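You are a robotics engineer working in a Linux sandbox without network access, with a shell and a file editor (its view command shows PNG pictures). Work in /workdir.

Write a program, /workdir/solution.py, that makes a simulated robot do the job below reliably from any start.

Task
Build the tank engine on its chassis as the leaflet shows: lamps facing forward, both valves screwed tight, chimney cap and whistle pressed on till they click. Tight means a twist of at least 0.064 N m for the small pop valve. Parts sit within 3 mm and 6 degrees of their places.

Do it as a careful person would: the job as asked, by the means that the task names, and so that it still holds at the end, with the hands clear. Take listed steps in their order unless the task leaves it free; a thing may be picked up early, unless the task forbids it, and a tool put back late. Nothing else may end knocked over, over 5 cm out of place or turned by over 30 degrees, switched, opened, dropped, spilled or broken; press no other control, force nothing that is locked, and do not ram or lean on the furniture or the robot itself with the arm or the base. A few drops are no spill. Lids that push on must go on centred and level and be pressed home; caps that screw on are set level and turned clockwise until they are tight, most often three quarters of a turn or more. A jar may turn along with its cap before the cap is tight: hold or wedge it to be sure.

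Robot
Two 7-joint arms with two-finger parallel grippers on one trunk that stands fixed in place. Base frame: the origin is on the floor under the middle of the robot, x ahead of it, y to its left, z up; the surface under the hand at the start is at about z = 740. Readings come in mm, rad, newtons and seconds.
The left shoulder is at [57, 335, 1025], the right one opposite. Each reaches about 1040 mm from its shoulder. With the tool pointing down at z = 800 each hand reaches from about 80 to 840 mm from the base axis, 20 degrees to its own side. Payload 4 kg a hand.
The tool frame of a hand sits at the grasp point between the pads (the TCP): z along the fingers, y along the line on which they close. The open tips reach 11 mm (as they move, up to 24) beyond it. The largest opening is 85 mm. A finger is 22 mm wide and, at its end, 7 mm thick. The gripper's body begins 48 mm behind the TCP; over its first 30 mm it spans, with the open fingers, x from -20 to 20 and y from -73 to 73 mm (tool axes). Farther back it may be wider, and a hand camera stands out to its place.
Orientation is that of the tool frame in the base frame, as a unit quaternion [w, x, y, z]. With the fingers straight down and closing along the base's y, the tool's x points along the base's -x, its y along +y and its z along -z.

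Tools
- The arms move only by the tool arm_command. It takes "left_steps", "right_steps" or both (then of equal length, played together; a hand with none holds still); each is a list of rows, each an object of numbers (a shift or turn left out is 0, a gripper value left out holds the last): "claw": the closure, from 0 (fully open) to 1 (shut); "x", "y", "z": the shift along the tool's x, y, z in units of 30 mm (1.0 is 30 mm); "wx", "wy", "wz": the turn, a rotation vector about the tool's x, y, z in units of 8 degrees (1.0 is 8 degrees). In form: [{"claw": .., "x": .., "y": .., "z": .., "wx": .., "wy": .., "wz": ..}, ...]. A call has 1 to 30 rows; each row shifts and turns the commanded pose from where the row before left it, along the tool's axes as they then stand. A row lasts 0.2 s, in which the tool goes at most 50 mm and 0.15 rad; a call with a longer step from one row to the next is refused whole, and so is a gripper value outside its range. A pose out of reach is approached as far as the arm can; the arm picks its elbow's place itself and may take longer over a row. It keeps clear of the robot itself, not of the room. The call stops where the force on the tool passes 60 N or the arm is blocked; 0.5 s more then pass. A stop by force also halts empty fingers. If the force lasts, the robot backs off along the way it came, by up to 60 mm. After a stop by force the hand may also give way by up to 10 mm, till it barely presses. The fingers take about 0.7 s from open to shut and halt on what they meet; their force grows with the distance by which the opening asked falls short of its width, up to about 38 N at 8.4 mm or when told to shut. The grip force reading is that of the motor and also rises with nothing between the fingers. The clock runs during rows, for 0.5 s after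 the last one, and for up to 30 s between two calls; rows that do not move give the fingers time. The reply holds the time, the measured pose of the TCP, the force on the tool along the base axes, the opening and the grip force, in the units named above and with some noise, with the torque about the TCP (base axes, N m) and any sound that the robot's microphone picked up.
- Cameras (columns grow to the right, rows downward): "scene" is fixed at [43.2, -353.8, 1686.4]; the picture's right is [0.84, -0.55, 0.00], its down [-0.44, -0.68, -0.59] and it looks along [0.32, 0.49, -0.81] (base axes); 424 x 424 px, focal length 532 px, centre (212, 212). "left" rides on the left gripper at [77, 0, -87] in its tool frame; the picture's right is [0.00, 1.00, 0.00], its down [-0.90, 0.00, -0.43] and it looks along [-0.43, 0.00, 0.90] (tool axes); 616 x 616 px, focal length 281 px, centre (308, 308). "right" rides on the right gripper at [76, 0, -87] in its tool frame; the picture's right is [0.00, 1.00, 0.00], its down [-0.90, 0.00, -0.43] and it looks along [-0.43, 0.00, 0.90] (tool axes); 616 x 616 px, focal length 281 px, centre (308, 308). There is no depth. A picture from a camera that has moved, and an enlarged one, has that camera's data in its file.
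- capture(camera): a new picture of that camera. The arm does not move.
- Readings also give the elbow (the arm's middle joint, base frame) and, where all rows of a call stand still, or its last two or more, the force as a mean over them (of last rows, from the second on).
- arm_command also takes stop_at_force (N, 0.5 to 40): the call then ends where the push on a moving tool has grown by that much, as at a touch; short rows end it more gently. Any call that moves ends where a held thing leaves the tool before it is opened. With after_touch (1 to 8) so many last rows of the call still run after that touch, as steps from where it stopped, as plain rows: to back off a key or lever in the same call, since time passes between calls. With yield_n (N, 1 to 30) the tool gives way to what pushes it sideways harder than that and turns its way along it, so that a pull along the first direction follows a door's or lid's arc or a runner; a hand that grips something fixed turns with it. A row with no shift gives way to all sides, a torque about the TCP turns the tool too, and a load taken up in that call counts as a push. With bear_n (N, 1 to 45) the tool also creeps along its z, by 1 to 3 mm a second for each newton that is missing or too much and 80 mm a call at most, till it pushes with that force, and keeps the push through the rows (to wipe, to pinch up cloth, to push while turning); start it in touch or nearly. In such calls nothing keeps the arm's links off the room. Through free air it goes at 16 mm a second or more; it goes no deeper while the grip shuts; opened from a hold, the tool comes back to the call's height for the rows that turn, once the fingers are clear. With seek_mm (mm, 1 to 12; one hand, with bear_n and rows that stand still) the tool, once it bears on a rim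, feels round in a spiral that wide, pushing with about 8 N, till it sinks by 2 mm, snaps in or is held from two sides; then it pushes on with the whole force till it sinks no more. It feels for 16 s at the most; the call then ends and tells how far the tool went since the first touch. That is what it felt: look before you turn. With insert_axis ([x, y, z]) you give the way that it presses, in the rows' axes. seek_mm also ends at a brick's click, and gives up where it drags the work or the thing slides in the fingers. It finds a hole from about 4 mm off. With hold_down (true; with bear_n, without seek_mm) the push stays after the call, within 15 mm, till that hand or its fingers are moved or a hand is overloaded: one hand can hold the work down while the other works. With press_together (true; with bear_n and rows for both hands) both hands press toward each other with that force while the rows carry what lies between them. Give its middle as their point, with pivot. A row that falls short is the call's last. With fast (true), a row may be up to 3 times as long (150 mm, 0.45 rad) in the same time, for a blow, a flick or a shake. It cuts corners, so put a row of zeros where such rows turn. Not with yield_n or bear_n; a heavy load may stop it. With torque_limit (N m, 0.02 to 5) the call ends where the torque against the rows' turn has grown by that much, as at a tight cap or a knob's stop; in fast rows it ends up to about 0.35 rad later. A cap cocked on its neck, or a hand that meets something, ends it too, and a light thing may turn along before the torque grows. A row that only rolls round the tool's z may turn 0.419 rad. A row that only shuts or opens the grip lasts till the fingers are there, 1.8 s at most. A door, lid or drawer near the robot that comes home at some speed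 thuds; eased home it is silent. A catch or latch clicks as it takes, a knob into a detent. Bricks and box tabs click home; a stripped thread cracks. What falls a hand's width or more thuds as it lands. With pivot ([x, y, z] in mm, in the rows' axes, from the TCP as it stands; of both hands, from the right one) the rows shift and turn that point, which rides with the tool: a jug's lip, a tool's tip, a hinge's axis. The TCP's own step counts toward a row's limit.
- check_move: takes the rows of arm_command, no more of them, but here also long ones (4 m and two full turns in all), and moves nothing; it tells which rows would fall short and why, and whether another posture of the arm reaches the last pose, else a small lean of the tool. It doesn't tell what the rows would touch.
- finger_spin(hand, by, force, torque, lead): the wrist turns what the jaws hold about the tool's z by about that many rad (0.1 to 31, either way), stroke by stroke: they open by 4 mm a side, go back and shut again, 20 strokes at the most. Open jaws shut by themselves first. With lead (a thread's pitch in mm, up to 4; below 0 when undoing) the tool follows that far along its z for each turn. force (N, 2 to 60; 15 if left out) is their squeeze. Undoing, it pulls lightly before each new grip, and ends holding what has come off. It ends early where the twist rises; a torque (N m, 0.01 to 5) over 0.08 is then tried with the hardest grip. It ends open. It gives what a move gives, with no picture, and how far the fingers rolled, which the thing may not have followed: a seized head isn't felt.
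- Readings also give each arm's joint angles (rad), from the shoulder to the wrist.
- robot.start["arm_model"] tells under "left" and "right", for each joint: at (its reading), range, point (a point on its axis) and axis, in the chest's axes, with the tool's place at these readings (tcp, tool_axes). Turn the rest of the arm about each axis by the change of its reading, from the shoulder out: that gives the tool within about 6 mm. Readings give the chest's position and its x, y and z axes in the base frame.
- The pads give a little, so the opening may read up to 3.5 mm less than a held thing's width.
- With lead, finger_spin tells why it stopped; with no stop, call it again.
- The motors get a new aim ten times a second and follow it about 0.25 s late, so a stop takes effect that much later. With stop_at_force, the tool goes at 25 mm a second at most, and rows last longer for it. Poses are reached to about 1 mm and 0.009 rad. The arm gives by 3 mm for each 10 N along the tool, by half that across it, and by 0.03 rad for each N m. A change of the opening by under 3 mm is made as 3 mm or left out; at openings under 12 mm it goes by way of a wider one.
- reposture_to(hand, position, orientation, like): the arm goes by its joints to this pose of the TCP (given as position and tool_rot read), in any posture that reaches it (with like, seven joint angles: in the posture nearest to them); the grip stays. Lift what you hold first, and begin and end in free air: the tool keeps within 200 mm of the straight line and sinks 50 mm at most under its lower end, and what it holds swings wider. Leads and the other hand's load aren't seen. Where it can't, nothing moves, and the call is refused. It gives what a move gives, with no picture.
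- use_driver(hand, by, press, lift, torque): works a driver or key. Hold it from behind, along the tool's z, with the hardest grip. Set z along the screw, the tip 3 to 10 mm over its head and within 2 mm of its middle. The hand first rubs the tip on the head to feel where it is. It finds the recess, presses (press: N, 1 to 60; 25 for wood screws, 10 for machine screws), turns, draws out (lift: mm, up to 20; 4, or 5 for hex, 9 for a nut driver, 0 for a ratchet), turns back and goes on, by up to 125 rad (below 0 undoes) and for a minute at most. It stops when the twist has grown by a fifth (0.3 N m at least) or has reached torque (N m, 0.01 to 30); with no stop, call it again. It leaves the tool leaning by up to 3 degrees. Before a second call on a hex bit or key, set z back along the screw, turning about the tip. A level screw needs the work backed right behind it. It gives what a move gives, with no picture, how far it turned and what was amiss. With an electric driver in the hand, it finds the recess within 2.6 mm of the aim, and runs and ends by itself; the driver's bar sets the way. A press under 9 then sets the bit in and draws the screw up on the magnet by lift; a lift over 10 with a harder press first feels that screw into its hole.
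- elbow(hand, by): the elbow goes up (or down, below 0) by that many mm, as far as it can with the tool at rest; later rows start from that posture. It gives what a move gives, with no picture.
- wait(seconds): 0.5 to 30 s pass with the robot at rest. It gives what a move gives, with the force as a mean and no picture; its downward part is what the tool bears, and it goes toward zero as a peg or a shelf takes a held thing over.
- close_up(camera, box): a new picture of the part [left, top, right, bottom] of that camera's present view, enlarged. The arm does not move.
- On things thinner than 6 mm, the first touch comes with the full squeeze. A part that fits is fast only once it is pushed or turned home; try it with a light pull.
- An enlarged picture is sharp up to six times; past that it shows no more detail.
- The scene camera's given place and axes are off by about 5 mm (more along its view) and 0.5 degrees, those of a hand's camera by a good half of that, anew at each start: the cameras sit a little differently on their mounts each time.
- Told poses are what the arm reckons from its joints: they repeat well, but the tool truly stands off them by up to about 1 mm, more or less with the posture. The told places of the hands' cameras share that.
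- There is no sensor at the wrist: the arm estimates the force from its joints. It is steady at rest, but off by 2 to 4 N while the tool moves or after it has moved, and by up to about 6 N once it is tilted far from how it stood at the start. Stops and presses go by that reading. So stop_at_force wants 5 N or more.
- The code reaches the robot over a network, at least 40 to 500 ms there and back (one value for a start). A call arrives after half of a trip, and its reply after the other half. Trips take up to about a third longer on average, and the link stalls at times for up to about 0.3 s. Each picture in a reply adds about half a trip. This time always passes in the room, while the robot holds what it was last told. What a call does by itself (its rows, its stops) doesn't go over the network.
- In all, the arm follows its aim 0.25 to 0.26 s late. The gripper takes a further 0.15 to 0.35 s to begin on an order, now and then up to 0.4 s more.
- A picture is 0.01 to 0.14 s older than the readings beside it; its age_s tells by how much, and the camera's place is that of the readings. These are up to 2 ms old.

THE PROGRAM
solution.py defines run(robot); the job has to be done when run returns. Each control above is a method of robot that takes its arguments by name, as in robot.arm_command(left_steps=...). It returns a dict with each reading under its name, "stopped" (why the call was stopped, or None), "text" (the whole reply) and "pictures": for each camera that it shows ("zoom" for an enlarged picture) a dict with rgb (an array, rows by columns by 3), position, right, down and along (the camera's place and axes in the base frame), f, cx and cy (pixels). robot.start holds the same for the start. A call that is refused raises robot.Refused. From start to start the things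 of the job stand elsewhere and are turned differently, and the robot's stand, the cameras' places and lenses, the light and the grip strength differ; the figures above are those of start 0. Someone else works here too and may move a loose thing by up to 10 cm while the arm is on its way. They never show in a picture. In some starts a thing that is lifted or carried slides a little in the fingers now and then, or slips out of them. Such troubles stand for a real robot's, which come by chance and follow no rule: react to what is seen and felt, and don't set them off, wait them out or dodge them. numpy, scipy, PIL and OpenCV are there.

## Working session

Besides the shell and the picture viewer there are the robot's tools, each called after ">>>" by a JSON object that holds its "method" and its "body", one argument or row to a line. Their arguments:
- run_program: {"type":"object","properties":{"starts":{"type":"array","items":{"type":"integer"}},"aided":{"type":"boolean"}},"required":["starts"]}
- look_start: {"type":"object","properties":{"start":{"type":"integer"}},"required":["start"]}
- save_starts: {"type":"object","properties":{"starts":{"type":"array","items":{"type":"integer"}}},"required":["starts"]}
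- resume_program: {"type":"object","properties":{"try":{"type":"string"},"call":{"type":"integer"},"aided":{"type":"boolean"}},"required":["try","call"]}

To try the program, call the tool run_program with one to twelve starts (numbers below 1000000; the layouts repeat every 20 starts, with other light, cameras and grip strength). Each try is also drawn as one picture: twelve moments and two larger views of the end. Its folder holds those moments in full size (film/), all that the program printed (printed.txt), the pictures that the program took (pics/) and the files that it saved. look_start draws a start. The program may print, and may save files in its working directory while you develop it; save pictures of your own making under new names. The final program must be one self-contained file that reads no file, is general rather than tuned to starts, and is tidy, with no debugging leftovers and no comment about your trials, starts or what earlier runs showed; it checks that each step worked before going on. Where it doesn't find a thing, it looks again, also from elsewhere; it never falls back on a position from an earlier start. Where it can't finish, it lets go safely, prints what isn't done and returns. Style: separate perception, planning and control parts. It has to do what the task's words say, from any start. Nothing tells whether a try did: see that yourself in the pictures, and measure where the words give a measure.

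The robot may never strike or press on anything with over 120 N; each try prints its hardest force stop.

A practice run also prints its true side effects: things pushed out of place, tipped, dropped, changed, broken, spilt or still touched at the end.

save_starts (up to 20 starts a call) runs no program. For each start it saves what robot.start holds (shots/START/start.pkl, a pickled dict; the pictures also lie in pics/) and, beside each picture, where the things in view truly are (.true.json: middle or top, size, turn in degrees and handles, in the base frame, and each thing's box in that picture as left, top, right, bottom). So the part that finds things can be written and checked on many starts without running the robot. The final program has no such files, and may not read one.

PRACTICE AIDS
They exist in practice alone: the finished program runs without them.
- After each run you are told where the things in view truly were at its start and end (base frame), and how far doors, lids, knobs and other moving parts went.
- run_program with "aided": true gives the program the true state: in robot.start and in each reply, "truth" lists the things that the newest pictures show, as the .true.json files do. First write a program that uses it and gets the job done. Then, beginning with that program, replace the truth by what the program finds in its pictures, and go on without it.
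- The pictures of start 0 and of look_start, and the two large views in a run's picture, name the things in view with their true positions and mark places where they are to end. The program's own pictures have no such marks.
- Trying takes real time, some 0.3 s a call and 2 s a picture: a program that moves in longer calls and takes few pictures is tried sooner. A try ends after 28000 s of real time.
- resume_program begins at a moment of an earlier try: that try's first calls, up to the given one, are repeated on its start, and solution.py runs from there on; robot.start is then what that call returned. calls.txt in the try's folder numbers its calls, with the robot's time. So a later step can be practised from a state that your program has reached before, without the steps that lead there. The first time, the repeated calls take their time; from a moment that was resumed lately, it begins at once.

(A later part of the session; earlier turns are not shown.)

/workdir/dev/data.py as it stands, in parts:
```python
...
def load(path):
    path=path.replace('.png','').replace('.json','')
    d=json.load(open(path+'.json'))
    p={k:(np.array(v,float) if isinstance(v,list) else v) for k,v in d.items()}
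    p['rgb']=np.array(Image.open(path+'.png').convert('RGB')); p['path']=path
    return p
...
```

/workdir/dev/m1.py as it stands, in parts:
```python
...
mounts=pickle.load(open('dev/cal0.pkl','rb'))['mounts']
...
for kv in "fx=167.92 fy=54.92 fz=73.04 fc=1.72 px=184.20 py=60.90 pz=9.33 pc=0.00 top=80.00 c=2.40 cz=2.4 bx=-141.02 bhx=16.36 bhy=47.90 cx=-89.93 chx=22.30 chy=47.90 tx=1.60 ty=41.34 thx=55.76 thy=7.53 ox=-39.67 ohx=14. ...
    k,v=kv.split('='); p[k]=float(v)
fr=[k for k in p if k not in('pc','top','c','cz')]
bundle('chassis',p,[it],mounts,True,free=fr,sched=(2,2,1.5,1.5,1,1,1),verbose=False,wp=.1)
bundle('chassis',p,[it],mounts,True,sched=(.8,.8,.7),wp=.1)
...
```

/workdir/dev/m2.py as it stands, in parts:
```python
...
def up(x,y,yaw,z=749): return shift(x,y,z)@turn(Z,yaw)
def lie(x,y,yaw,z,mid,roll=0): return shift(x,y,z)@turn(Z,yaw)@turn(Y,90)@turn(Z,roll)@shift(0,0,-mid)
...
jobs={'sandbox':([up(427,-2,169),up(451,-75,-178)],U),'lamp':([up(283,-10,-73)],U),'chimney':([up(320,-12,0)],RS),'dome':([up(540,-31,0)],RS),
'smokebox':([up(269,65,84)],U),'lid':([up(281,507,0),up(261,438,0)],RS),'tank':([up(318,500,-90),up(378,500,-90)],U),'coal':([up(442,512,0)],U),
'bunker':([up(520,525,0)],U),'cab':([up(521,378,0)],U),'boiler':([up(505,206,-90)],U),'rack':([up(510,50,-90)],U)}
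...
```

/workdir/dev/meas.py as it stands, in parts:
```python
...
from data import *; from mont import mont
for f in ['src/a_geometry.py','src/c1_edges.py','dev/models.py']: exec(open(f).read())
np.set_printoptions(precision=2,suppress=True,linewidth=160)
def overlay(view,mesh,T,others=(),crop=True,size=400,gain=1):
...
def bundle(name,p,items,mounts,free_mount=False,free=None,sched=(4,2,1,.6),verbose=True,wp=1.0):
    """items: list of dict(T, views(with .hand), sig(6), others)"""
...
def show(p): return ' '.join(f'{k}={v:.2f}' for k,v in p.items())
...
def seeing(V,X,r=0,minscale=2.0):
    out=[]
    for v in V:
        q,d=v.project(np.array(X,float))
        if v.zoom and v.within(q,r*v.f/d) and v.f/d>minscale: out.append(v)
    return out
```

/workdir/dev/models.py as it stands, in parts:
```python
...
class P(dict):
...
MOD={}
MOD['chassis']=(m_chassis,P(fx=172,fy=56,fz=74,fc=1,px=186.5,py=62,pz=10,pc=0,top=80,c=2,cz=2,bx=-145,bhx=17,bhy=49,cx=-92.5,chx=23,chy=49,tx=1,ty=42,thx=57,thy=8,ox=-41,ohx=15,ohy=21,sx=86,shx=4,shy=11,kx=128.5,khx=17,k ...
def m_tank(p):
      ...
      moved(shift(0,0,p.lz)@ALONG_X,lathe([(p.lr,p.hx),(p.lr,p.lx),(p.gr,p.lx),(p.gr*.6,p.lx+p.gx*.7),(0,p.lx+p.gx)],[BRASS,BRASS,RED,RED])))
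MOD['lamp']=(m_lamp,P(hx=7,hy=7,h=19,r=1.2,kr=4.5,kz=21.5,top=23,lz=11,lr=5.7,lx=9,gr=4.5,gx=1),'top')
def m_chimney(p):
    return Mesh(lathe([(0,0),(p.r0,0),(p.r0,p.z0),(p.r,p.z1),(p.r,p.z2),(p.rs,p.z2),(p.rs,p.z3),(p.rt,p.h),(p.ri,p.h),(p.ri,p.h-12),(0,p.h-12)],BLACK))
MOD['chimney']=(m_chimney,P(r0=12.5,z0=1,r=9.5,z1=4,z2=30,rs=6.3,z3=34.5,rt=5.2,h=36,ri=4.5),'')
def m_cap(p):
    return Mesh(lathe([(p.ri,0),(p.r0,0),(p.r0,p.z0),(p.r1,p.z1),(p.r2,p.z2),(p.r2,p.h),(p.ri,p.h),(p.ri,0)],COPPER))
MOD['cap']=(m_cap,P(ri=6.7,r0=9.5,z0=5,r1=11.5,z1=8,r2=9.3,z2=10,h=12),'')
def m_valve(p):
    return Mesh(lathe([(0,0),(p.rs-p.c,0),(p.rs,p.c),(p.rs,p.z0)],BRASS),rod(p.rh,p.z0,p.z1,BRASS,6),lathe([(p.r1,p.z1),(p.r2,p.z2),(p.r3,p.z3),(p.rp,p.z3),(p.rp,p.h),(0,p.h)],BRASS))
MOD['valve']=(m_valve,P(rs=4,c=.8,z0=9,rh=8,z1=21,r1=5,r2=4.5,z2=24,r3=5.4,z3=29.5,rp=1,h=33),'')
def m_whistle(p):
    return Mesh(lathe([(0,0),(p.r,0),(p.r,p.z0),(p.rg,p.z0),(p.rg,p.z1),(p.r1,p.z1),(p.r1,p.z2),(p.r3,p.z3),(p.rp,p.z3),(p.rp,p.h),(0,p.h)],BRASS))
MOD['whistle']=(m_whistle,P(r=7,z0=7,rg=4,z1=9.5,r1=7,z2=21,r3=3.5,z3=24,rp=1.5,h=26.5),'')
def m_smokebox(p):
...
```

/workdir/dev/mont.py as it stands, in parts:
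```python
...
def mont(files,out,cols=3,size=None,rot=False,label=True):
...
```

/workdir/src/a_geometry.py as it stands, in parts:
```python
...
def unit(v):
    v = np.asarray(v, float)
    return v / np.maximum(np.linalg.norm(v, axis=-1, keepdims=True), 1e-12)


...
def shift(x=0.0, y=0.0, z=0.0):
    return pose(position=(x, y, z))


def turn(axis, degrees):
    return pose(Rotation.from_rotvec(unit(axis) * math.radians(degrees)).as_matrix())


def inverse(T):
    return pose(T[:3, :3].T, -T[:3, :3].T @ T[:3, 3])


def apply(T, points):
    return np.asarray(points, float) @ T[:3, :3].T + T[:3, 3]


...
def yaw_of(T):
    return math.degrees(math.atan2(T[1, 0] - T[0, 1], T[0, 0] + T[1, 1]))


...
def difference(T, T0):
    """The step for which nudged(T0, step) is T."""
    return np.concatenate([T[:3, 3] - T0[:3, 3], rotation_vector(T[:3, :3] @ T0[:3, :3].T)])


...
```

```bash
cd /workdir; cat >> dev/m2.py <<'EOF'
jobs['valve']=([lie(488.1,26.8,78.6,756,16.5,30),lie(489.2,-54.6,160,756,16.5,30)],F)
jobs['whistle']=([lie(253.2,-35.1,-79.6,756,13.2)],F)
jobs['cap']=([up(578.7,-105.2,0,738)],[3,3,2,.02,.02,1e-4])
jobs['rack']=([up(508.1,46.9,-90)],U)
jobs['roof']=([shift(491.5,-196.5,747)@turn(Z,45)@turn(X,0)],[4,4,4,.1,.1,.1])
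state=pickle.load(open('dev/par.pkl','rb')) if os.path.exists('dev/par.pkl') else {}
def items_of(name):
    Ts,sig=jobs[name]; mesh=MOD[name][0](MOD[name][1])
    its=[]
    for T in Ts:
        vs=seeing(V,apply(T,mesh.middle),mesh.radius*.5,2.0 if mesh.radius>40 else 4)
        its.append(dict(T=T,views=vs,sig=sig))
    return its
if __name__=='__main__' and sys.argv[1]!='loc':
    ims=[]
    for name in sys.argv[1].split(','):
        p=P(MOD[name][1]); its=items_of(name)
        bundle(name,p,its,mounts,free=[],sched=(6,4,3,2),verbose=False)
        bundle(name,p,its,mounts,sched=(3,2,1.5,1.2,1,.8,.6))
        print(show(p)); state[name]=(dict(p),[it['T'] for it in its])
        for it in its: print(it['T'][:3,3],it['T'][:3,2],yaw_of(it['T']))
        allv=[(v,it['T']) for it in its for v in it['views']]
        allv.sort(key=lambda a:-a[0].f/np.linalg.norm(a[0].eye-a[1][:3,3]))
        pick=[]
        for v,T in allv:
            d=unit(apply(inverse(T),v.eye))
            if all(d@e<.93 for e,_,_ in pick): pick.append((d,v,T))
        pick=sorted(pick,key=lambda a:a[0][2])[:int(sys.argv[2])]
        row=[overlay(v,MOD[name][0](p),T,size=int(sys.argv[3]),gain=1.8 if name in('smokebox','chimney','coal','roof') else 1) for _,v,T in pick]
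        ims+=row+[row[0]*0]*(int(sys.argv[2])-len(row))
    pickle.dump(state,open('dev/par.pkl','wb'))
    mont(ims,'view/a.png',int(sys.argv[2]))
EOF
time python3 dev/m2.py valve,whistle,cap,lamp,chimney 4 360
```

```text
valve 0.6 support [0.22 0.24 0.47 0.47 0.73 0.64 0.36 0.37 0.25 0.26 0.74 0.7  0.15 0.13 0.12 0.18 0.29 0.6  0.64 0.49 0.5  0.6  0.23 0.08]
rs=3.58 c=0.28 z0=7.85 rh=8.03 z1=19.77 r1=5.26 r2=4.44 z2=22.86 r3=5.36 z3=28.61 rp=0.01 h=33.18
[485.94  10.5  756.6 ] [0.21 0.98 0.01] 131.13493941875774
[505.19 -61.39 756.21] [-0.93  0.37  0.01] -141.70384075925128
whistle 0.6 support [0.54 0.57 0.7  0.72 0.71 0.71 0.49 0.64 0.57 0.47 0.42 0.06]
r=6.29 z0=6.98 rg=4.00 z1=7.03 r1=5.98 z2=20.72 r3=3.34 z3=23.30 rp=0.27 h=25.93
[251.2  -21.82 755.65] [ 0.19 -0.98  0.01] -80.06341405957984
cap 0.6 support [0.29 0.24 0.71 0.48 0.38 0.69 0.07]
ri=7.11 r0=9.71 z0=5.00 r1=12.36 z1=8.40 r2=9.95 z2=10.55 h=12.25
[ 579.07 -105.83  739.96] [0.01 0.01 1.  ] 0.000493503193155528
lamp 0.6 support [0.55 0.64 0.66 0.63 0.63 0.49 0.48 0.4  0.41 0.37 0.36 0.32 0.33 0.05]
hx=6.80 hy=6.86 h=17.29 r=0.32 kr=4.46 kz=19.98 top=23.00 lz=9.79 lr=5.31 lx=8.95 gr=4.51 gx=1.24
[283.85  -8.33 750.42] [-0. -0.  1.] -73.1914238155065
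chimney 0.6 support [0.54 0.66 0.67 0.41 0.49 0.47 0.25 0.13]
r0=12.81 z0=0.92 r=9.87 z1=4.95 z2=29.48 rs=4.78 z3=35.28 rt=5.20 h=35.45 ri=4.86
[320.29 -10.25 749.28] [-0. -0.  1.] 2.1345400739038083e-05
real	0m17.395s
user	0m18.510s
sys	0m1.748s
```

View /workdir/view/a.png

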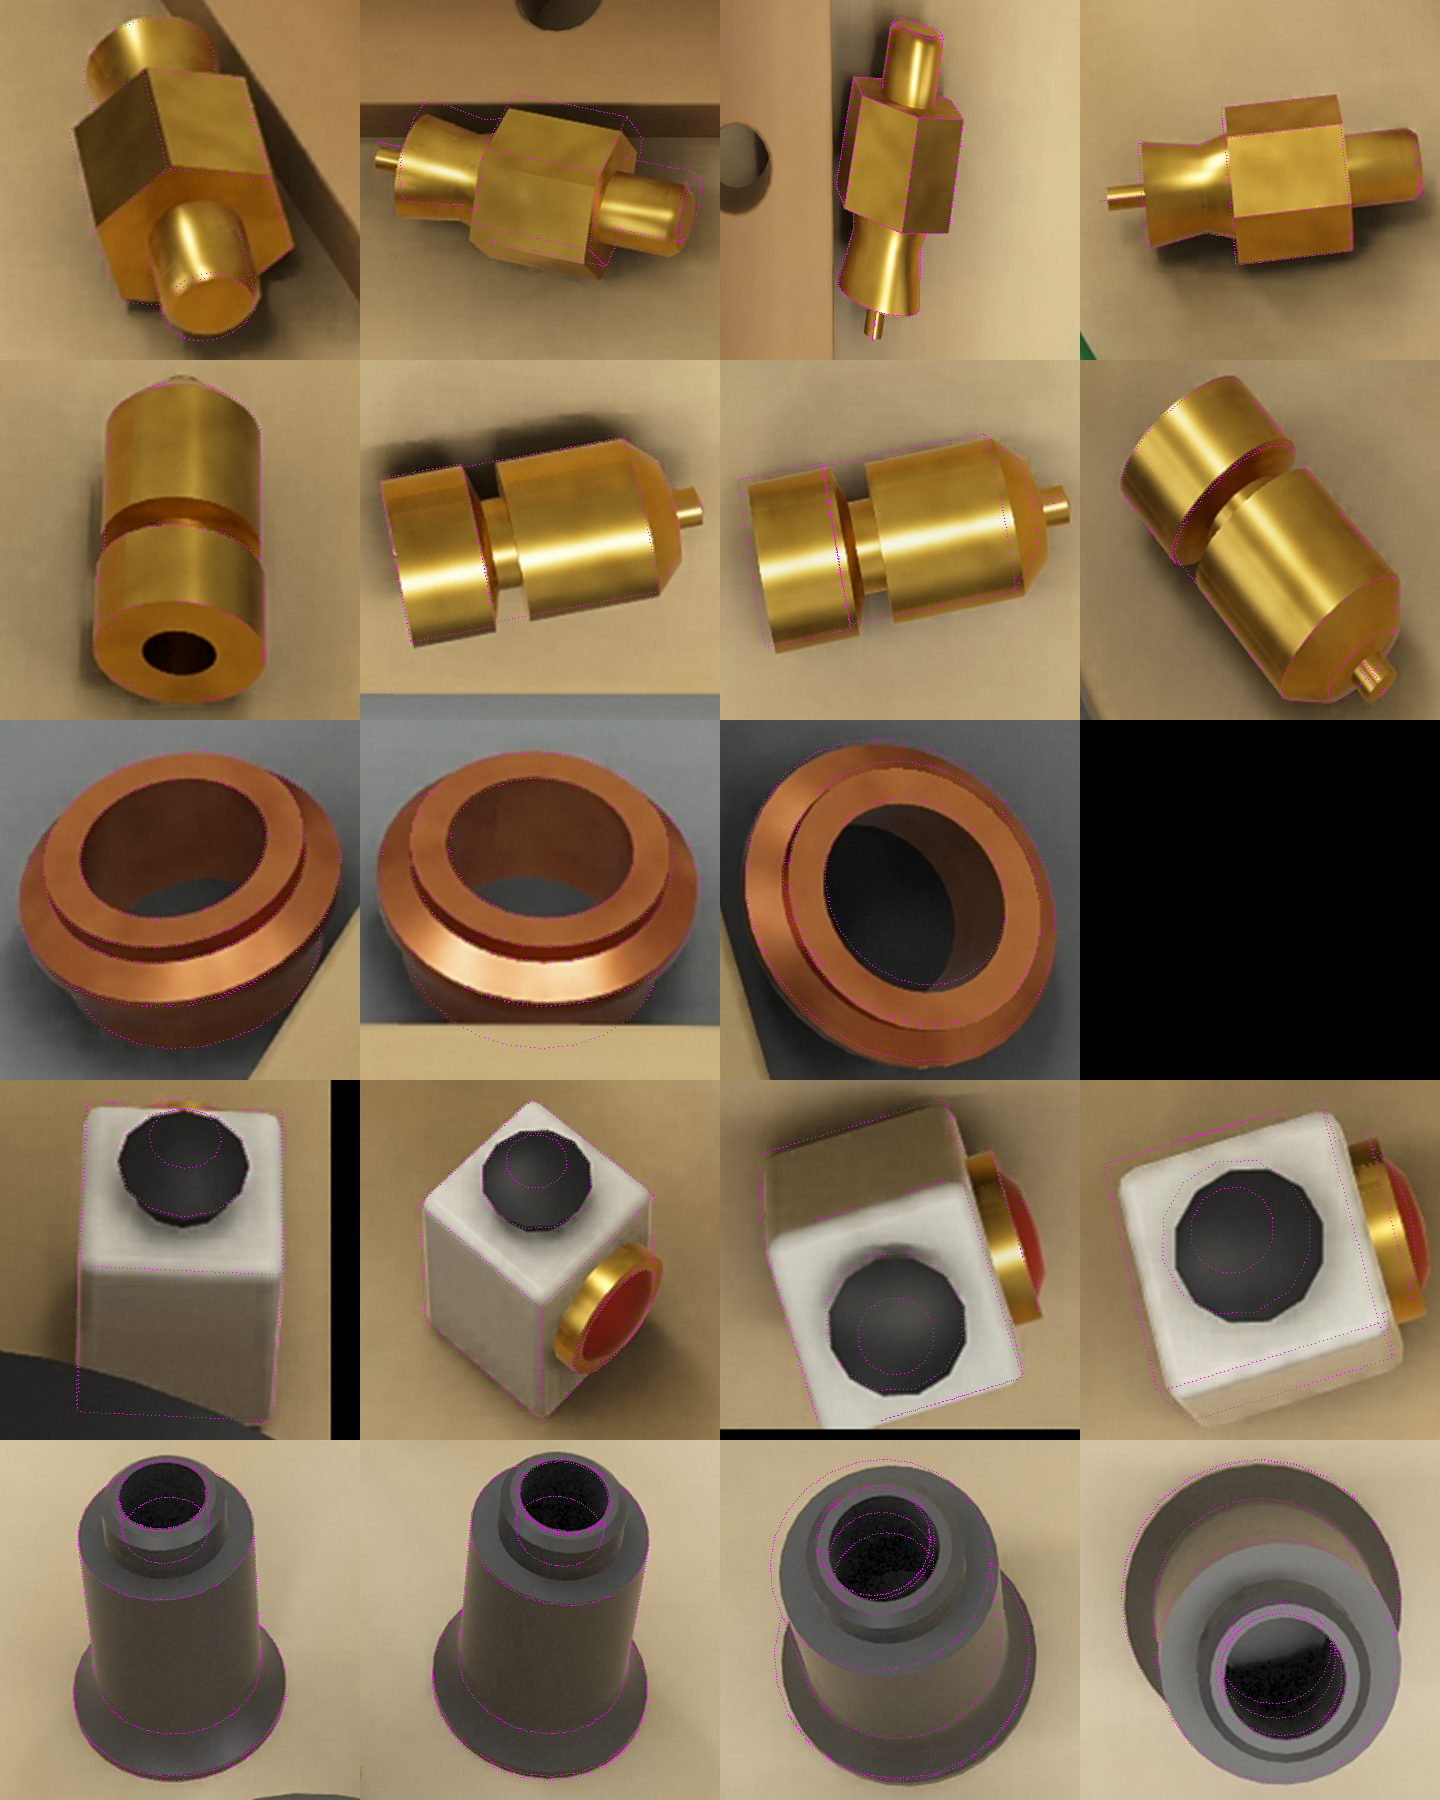

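```bash
cd /workdir; python3 - <<'EOF'
import re
s=open('dev/m2.py').read()
s=s.replace("""        bundle(name,p,its,mounts,sched=(3,2,1.5,1.2,1,.8,.6))
""","""        if name in BIG: bundle(name,p,its,mounts,sched=(4,3,2,2,1.5),verbose=False)
        for it in its: print(it['T'][:3,3],it['T'][:3,2],yaw_of(it['T']))
        base=[it['T'] for it in its]
        its=[dict(T=it['T'].copy(),views=[v],sig=[1,1,.3,.003,.003,.003]) for it in its for v in it['views']]
        bundle(name,p,its,mounts,free=[],sched=(3,2,1.2),verbose=False)
        bundle(name,p,its,mounts,sched=(1.4,1.2,1,1,.8,.6,.6),wp=2)
        if len(sys.argv)>4:
            for it in its: print(it['views'][0].path[5:8],it['views'][0].eye.round(),it['views'][0].axes[:,2],difference(it['T'],it['T0'])[:3])
""").replace("""        for it in its: print(it['T'][:3,3],it['T'][:3,2],yaw_of(it['T']))
        allv""","        allv").replace("[it['T'] for it in its])\n","base)\n").replace("state=pickle","BIG=['smokebox','boiler','roof','cab','bunker','coal','tank','rack']\nstate=pickle")
open('dev/m2.py','w').write(s)
s=open('dev/models.py').read()
s=s.replace("P(rs=4,c=.8,z0=9,rh=8,z1=21,r1=5,r2=4.5,z2=24,r3=5.4,z3=29.5,rp=1,h=33),''","P(rs=3.6,c=.6,z0=8,rh=8,z1=20,r1=5.2,r2=4.5,z2=23,r3=5.4,z3=29,rp=1.1,h=32.5),'rp'")
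s=s.replace("P(r=7,z0=7,rg=4,z1=9.5,r1=7,z2=21,r3=3.5,z3=24,rp=1.5,h=26.5),''","P(r=6.5,z0=7,rg=4,z1=9.5,r1=6.5,z2=20.7,r3=3.5,z3=23.3,rp=1.5,h=26),'rp'")
s=s.replace("P(hx=7,hy=7,h=19,r=1.2,kr=4.5,kz=21.5,top=23,lz=11,lr=5.7,lx=9,gr=4.5,gx=1),'top'","P(hx=7,hy=7,h=19,r=1.,kr=4.5,kz=21.5,top=23,lz=11,lr=5.5,lx=9,gr=4.5,gx=1.2),'top r'")
s=s.replace("P(r0=12.5,z0=1,r=9.5,z1=4,z2=30,rs=6.3,z3=34.5,rt=5.2,h=36,ri=4.5),''","P(r0=13,z0=1,r=10,z1=5,z2=30,rs=7,z3=34.5,rt=6,h=36,ri=5),''")
s=s.replace("P(ri=6.7,r0=9.5,z0=5,r1=11.5,z1=8,r2=9.3,z2=10,h=12)","P(ri=7.1,r0=9.7,z0=5,r1=12.4,z1=8.4,r2=10,z2=10.5,h=12.3)")
open('dev/models.py','w').write(s)
EOF
python3 dev/m2.py valve 4 360 v | grep -v support; python3 dev/m2.py whistle,cap,lamp,chimney,sandbox,dome,lid 4 360 | grep -v support;  python3 dev/m2.py smokebox,boiler,roof,cab,coal 4 380 | grep -v support
```

```text
[485.9   10.26 756.64] [ 0.21  0.98 -0.  ] 131.0338551709942
[505.36 -61.62 756.12] [-0.93  0.38  0.  ] -142.4911313397337
007 [ 464.  -78. 1008.] [ 0.43  0.01 -0.9 ] [-0.23 -0.07 -0.02]
007 [ 464.  -78. 1008.] [ 0.43  0.01 -0.9 ] [-0.22 -0.1  -0.01]
007 [ 488. -120. 1007.] [ 0.07  0.43 -0.9 ] [-0.03 -0.13 -0.03]
007 [ 488. -120. 1007.] [ 0.07  0.43 -0.9 ] [-0.02 -0.11 -0.05]
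007 [ 502.  -41. 1007.] [ 0.   -0.44 -0.9 ] [ 0.1   0.27 -0.  ]
007 [ 502.  -41. 1007.] [ 0.   -0.44 -0.9 ] [ 0.13  0.26 -0.08]
007 [379. -79. 980.] [ 0.71  0.01 -0.7 ] [0.   0.3  0.37]
007 [379. -79. 980.] [ 0.71  0.01 -0.7 ] [-0.    0.3   0.34]
007 [ 429. -199.  969.] [ 0.39  0.67 -0.64] [0.42 0.23 0.16]
007 [ 429. -199.  969.] [ 0.39  0.67 -0.64] [0.41 0.21 0.18]
007 [454.  53. 969.] [ 0.27 -0.72 -0.64] [-0.03  0.22  0.12]
007 [454.  53. 969.] [ 0.27 -0.72 -0.64] [-0.02  0.22  0.02]
004 [404. -28. 982.] [ 0.43  0.01 -0.9 ] [-1.51  0.63 -0.04]
004 [404. -28. 982.] [ 0.43  0.01 -0.9 ] [-1.51  0.62 -0.08]
004 [254. -28. 983.] [ 0.43  0.01 -0.9 ] [-1.07  0.7   0.01]
007 [ 464.  -78. 1008.] [ 0.43  0.01 -0.9 ] [-0.46 -0.16 -0.22]
007 [ 488. -120. 1007.] [ 0.07  0.43 -0.9 ] [-0.38 -0.23 -0.15]
007 [ 502.  -41. 1007.] [ 0.   -0.44 -0.9 ] [-0.15  0.18 -0.18]
007 [379. -79. 980.] [ 0.71  0.01 -0.7 ] [-0.08  0.25  0.  ]
007 [ 429. -199.  969.] [ 0.39  0.67 -0.64] [0.14 0.17 0.03]
007 [ 429. -199.  969.] [ 0.39  0.67 -0.64] [0.15 0.16 0.03]
007 [454.  53. 969.] [ 0.27 -0.72 -0.64] [-0.23  0.07  0.  ]
004 [404. -28. 982.] [ 0.43  0.01 -0.9 ] [-1.61  0.73 -0.3 ]
004 [254. -28. 983.] [ 0.43  0.01 -0.9 ] [-3.89  0.84 -0.52]
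rs=3.61 c=0.69 z0=7.84 rh=8.01 z1=19.76 r1=5.33 r2=4.37 z2=22.88 r3=5.38 z3=28.61 rp=1.10 h=32.56
[251.22 -21.9  755.74] [ 0.19 -0.98 -0.01] -87.63833284068998
r=6.33 z0=6.95 rg=3.40 z1=9.82 r1=6.03 z2=20.72 r3=3.51 z3=23.28 rp=1.50 h=25.63
[ 579.09 -105.86  739.89] [0. 0. 1.] 2.129200828477512e-05
ri=7.12 r0=9.96 z0=5.64 r1=12.39 z1=8.45 r2=9.92 z2=10.26 h=12.03
[283.82  -8.39 748.85] [-0. -0.  1.] -73.35038921070088
hx=7.07 hy=7.05 h=17.09 r=1.00 kr=4.49 kz=19.88 top=23.00 lz=9.63 lr=5.43 lx=8.95 gr=4.29 gx=1.27
[320.3  -10.32 748.95] [-0.  0.  1.] 9.336051620995545e-06
r0=12.87 z0=0.08 r=9.89 z1=5.27 z2=29.43 rs=6.93 z3=34.34 rt=4.86 h=35.43 ri=4.87
[428.91  -1.6  748.26] [ 0. -0.  1.] 168.67007257863696
[452.57 -73.24 747.54] [0. 0. 1.] -177.69941713909822
hx=11.72 hy=8.79 h=17.89 r=-0.01 kr=4.92 top=21.51
[541.89 -29.06 750.77] [0. 0. 1.] -2.8237386571354784e-06
r0=14.56 z0=1.00 r=14.33 z1=4.93 z2=15.62 h=27.66
[282.91 506.92 748.63] [-0. -0.  1.] -2.2019089116703074e-06
[263.14 438.74 748.77] [-0.  0.  1.] 1.3898253392342128e-06
r=8.75 z1=10.44 r2=7.00 z2=11.00 r3=3.50 z3=11.80 h=12.00
[269.83  64.76 748.28] [-0. -0.  1.] 84.00289221801131
sx=20.79 sy=21.56 az=45.21 hx=23.05 r=28.70 dr=23.77 dx=6.80 nr=1.47 nx=32.41 px=0.67 fr=12.96 fz=75.02 pr=5.96 h=84.96 c=2.42 tr=4.59
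[503.58 205.66 747.71] [-0.  0.  1.] -90.05970744474368
hx=80.13 r=26.98 rb=26.70 az=47.15 bw=1.73 b0=-78.56 b1=-42.08 b2=1.38 b3=45.28 b4=78.75 fhx=19.54 fhy=24.37 fx=-60.37 shx=8.32 shy=14.44 sx=64.70 v0=-61.35 v1=-21.91 vr=7.68 vz=82.99 vi=3.53 vh=3.07 vc=1.47 dx=25.38 sr=16.77 sz=75.10 dr=9.66 h=92.92 dc=3.99 dt=7.57
[ 493.21 -197.1   750.97] [-0.01 -0.18  0.98] 47.24642716585482
hx=29.48 hy=56.02 u=5.00 e=6.62 c=15.62 px=24.00 py=50.00 vx=11.94 vy=10.91 h=25.74 v=-9.83 r=0.43 w=19.72 fr=6.47 fz=16.68 pr=2.39 pz=24.29
[520.38 379.34 749.01] [-0. -0.  1.] -0.1315383445073367
hx=27.58 hy=53.25 h=86.41 w=2.93 fl=10.00 py=36.47 pz=68.36 ro=9.66 ri=9.65 pt=0.88
[442.7  511.82 749.34] [-0. -0.  1.] -0.02979337526500129
hx=18.12 hy=50.00 h=4.50 rx=9.62 ry=33.83 top=19.00
```

View /workdir/view/a.png

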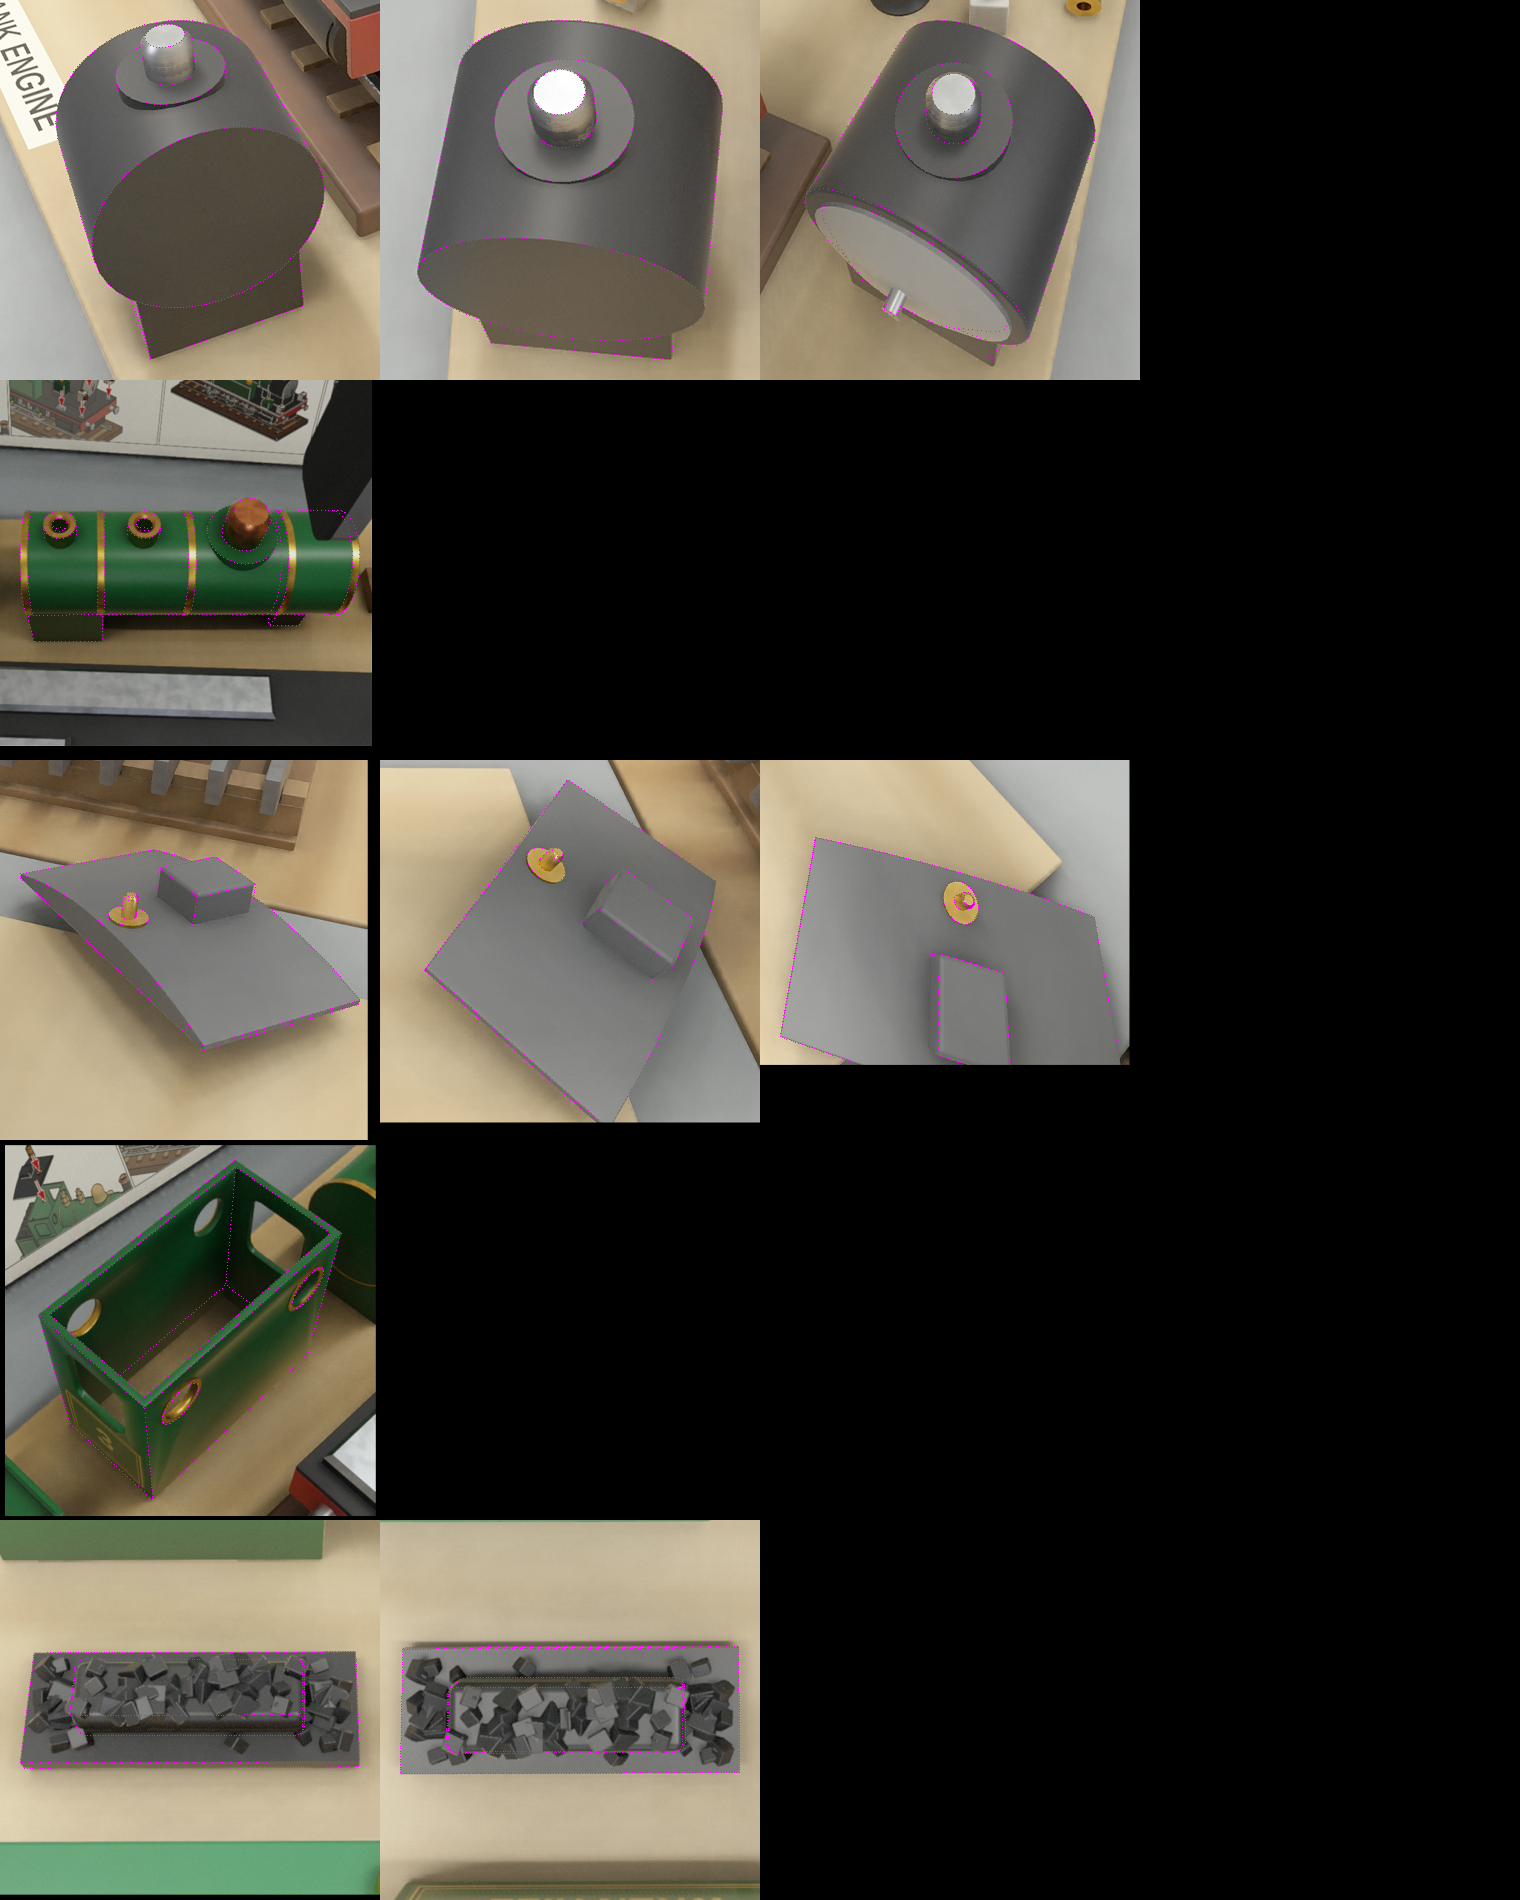

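```bash
cd /workdir; python3 - <<'EOF'
s=open('dev/m1.py').read()
s=s.replace("k,v=kv.split('='); p[k]=float(v)","k,v=kv.split('='); p[k]=float(v)*(1.017 if k not in('top','fz','pz') else 1)\n    if k in('fc','bx','cx','tx','ox','sx','kx','ax','lx'): p[k]-=1.72*1.017\nfor h in mounts: mounts[h]=shift(0,0,-mounts[h][2,3]+.3)@mounts[h]\nit['T']=shift(382.3,236.6,749)@turn(Z,-92)").replace("not in('pc','top','c','cz')","not in('fc','top','c','cz')")
s=s.replace("bundle('chassis',p,[it],mounts,True,free=fr,","bundle('chassis',p,[it],mounts,True,free=[],sched=(5,4,3,2,2,1.5),verbose=False)\nbundle('chassis',p,[it],mounts,True,free=fr,").replace("sched=(2,2,1.5,1.5,1,1,1)","sched=(1.5,1,1,1)")
open('dev/m1.py','w').write(s)
s=open('dev/models.py').read().replace("'pc top')","'fc top')"); open('dev/models.py','w').write(s)
EOF
python3 dev/m1.py
```

```text
22
chassis 0.7 support [0.24 0.48 0.25 0.4  0.3  0.53 0.6  0.52 0.64 0.73 0.57 0.53 0.69 0.58 0.53 0.51 0.4  0.58 0.54 0.59 0.57 0.53]
fx=171.15 fy=55.98 fz=72.76 fc=0.00 px=187.60 py=62.10 pz=8.54 pc=0.78 top=80.00 c=1.67 cz=3.85 bx=-145.36 bhx=16.73 bhy=48.94 cx=-93.29 chx=22.82 chy=48.94 tx=0.02 ty=42.15 thx=56.97 thy=7.70 ox=-42.10 ohx=14.85 ohy=20.80 sx=84.20 shx=3.72 shy=10.79 kx=126.36 khx=16.71 khy=16.78 ax=116.33 ay=44.10 ahx=6.64 ahy=3.74 lx=162.53 ly=42.14 lh=1.81
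[382.53 236.33 749.  ] -92.04493958727645
left [ 2.    4.13 -0.66] [ 0.05 -0.09 -0.12]
right [ 0.31 -0.52 -0.27] [0.17 0.51 0.15]
right [ 346.  123. 1041.] [-0.04  0.88] 0.03
right [ 346.  123. 1041.] [-0.04  0.  ] -0.04
right [ 383.   83. 1041.] [0.04 0.14] 0.03
right [ 383.   83. 1041.] [0.08 0.51] 0.03
right [ 384.  157. 1041.] [-0.05  0.74] 0.08
right [ 384.  157. 1041.] [-0.    0.51] 0.06
left [ 348.  252. 1064.] [0.07 0.02] -0.02
left [ 348.  252. 1064.] [0.06 0.06] 0.01
left [ 348.  252. 1064.] [-0.01  0.05] -0.01
left [ 383.  285. 1064.] [-0.05 -0.02] 0.03
left [ 383.  285. 1064.] [-0.02  0.04] 0.06
left [ 383.  285. 1064.] [-0.06  0.02] 0.04
left [ 388.  286. 1063.] [-0.09 -0.03] 0.01
left [ 388.  286. 1063.] [-0.05  0.06] 0.03
left [ 388.  286. 1063.] [-0.07  0.03] 0.05
left [ 381.  216. 1064.] [-0.06 -0.41] 0.02
left [ 381.  216. 1064.] [-0.04 -0.41] 0.02
left [ 347.  472. 1109.] [-0.   -0.16] -0.09
left [ 466.  473. 1110.] [-0.3   0.24] -0.12
left [ 466.  202. 1109.] [-0.03  0.05] -0.02
left [ 348.  201. 1108.] [0.08 0.03] -0.02
left [ 327.  482. 1019.] [ 0.12 -0.02] -0.04
```

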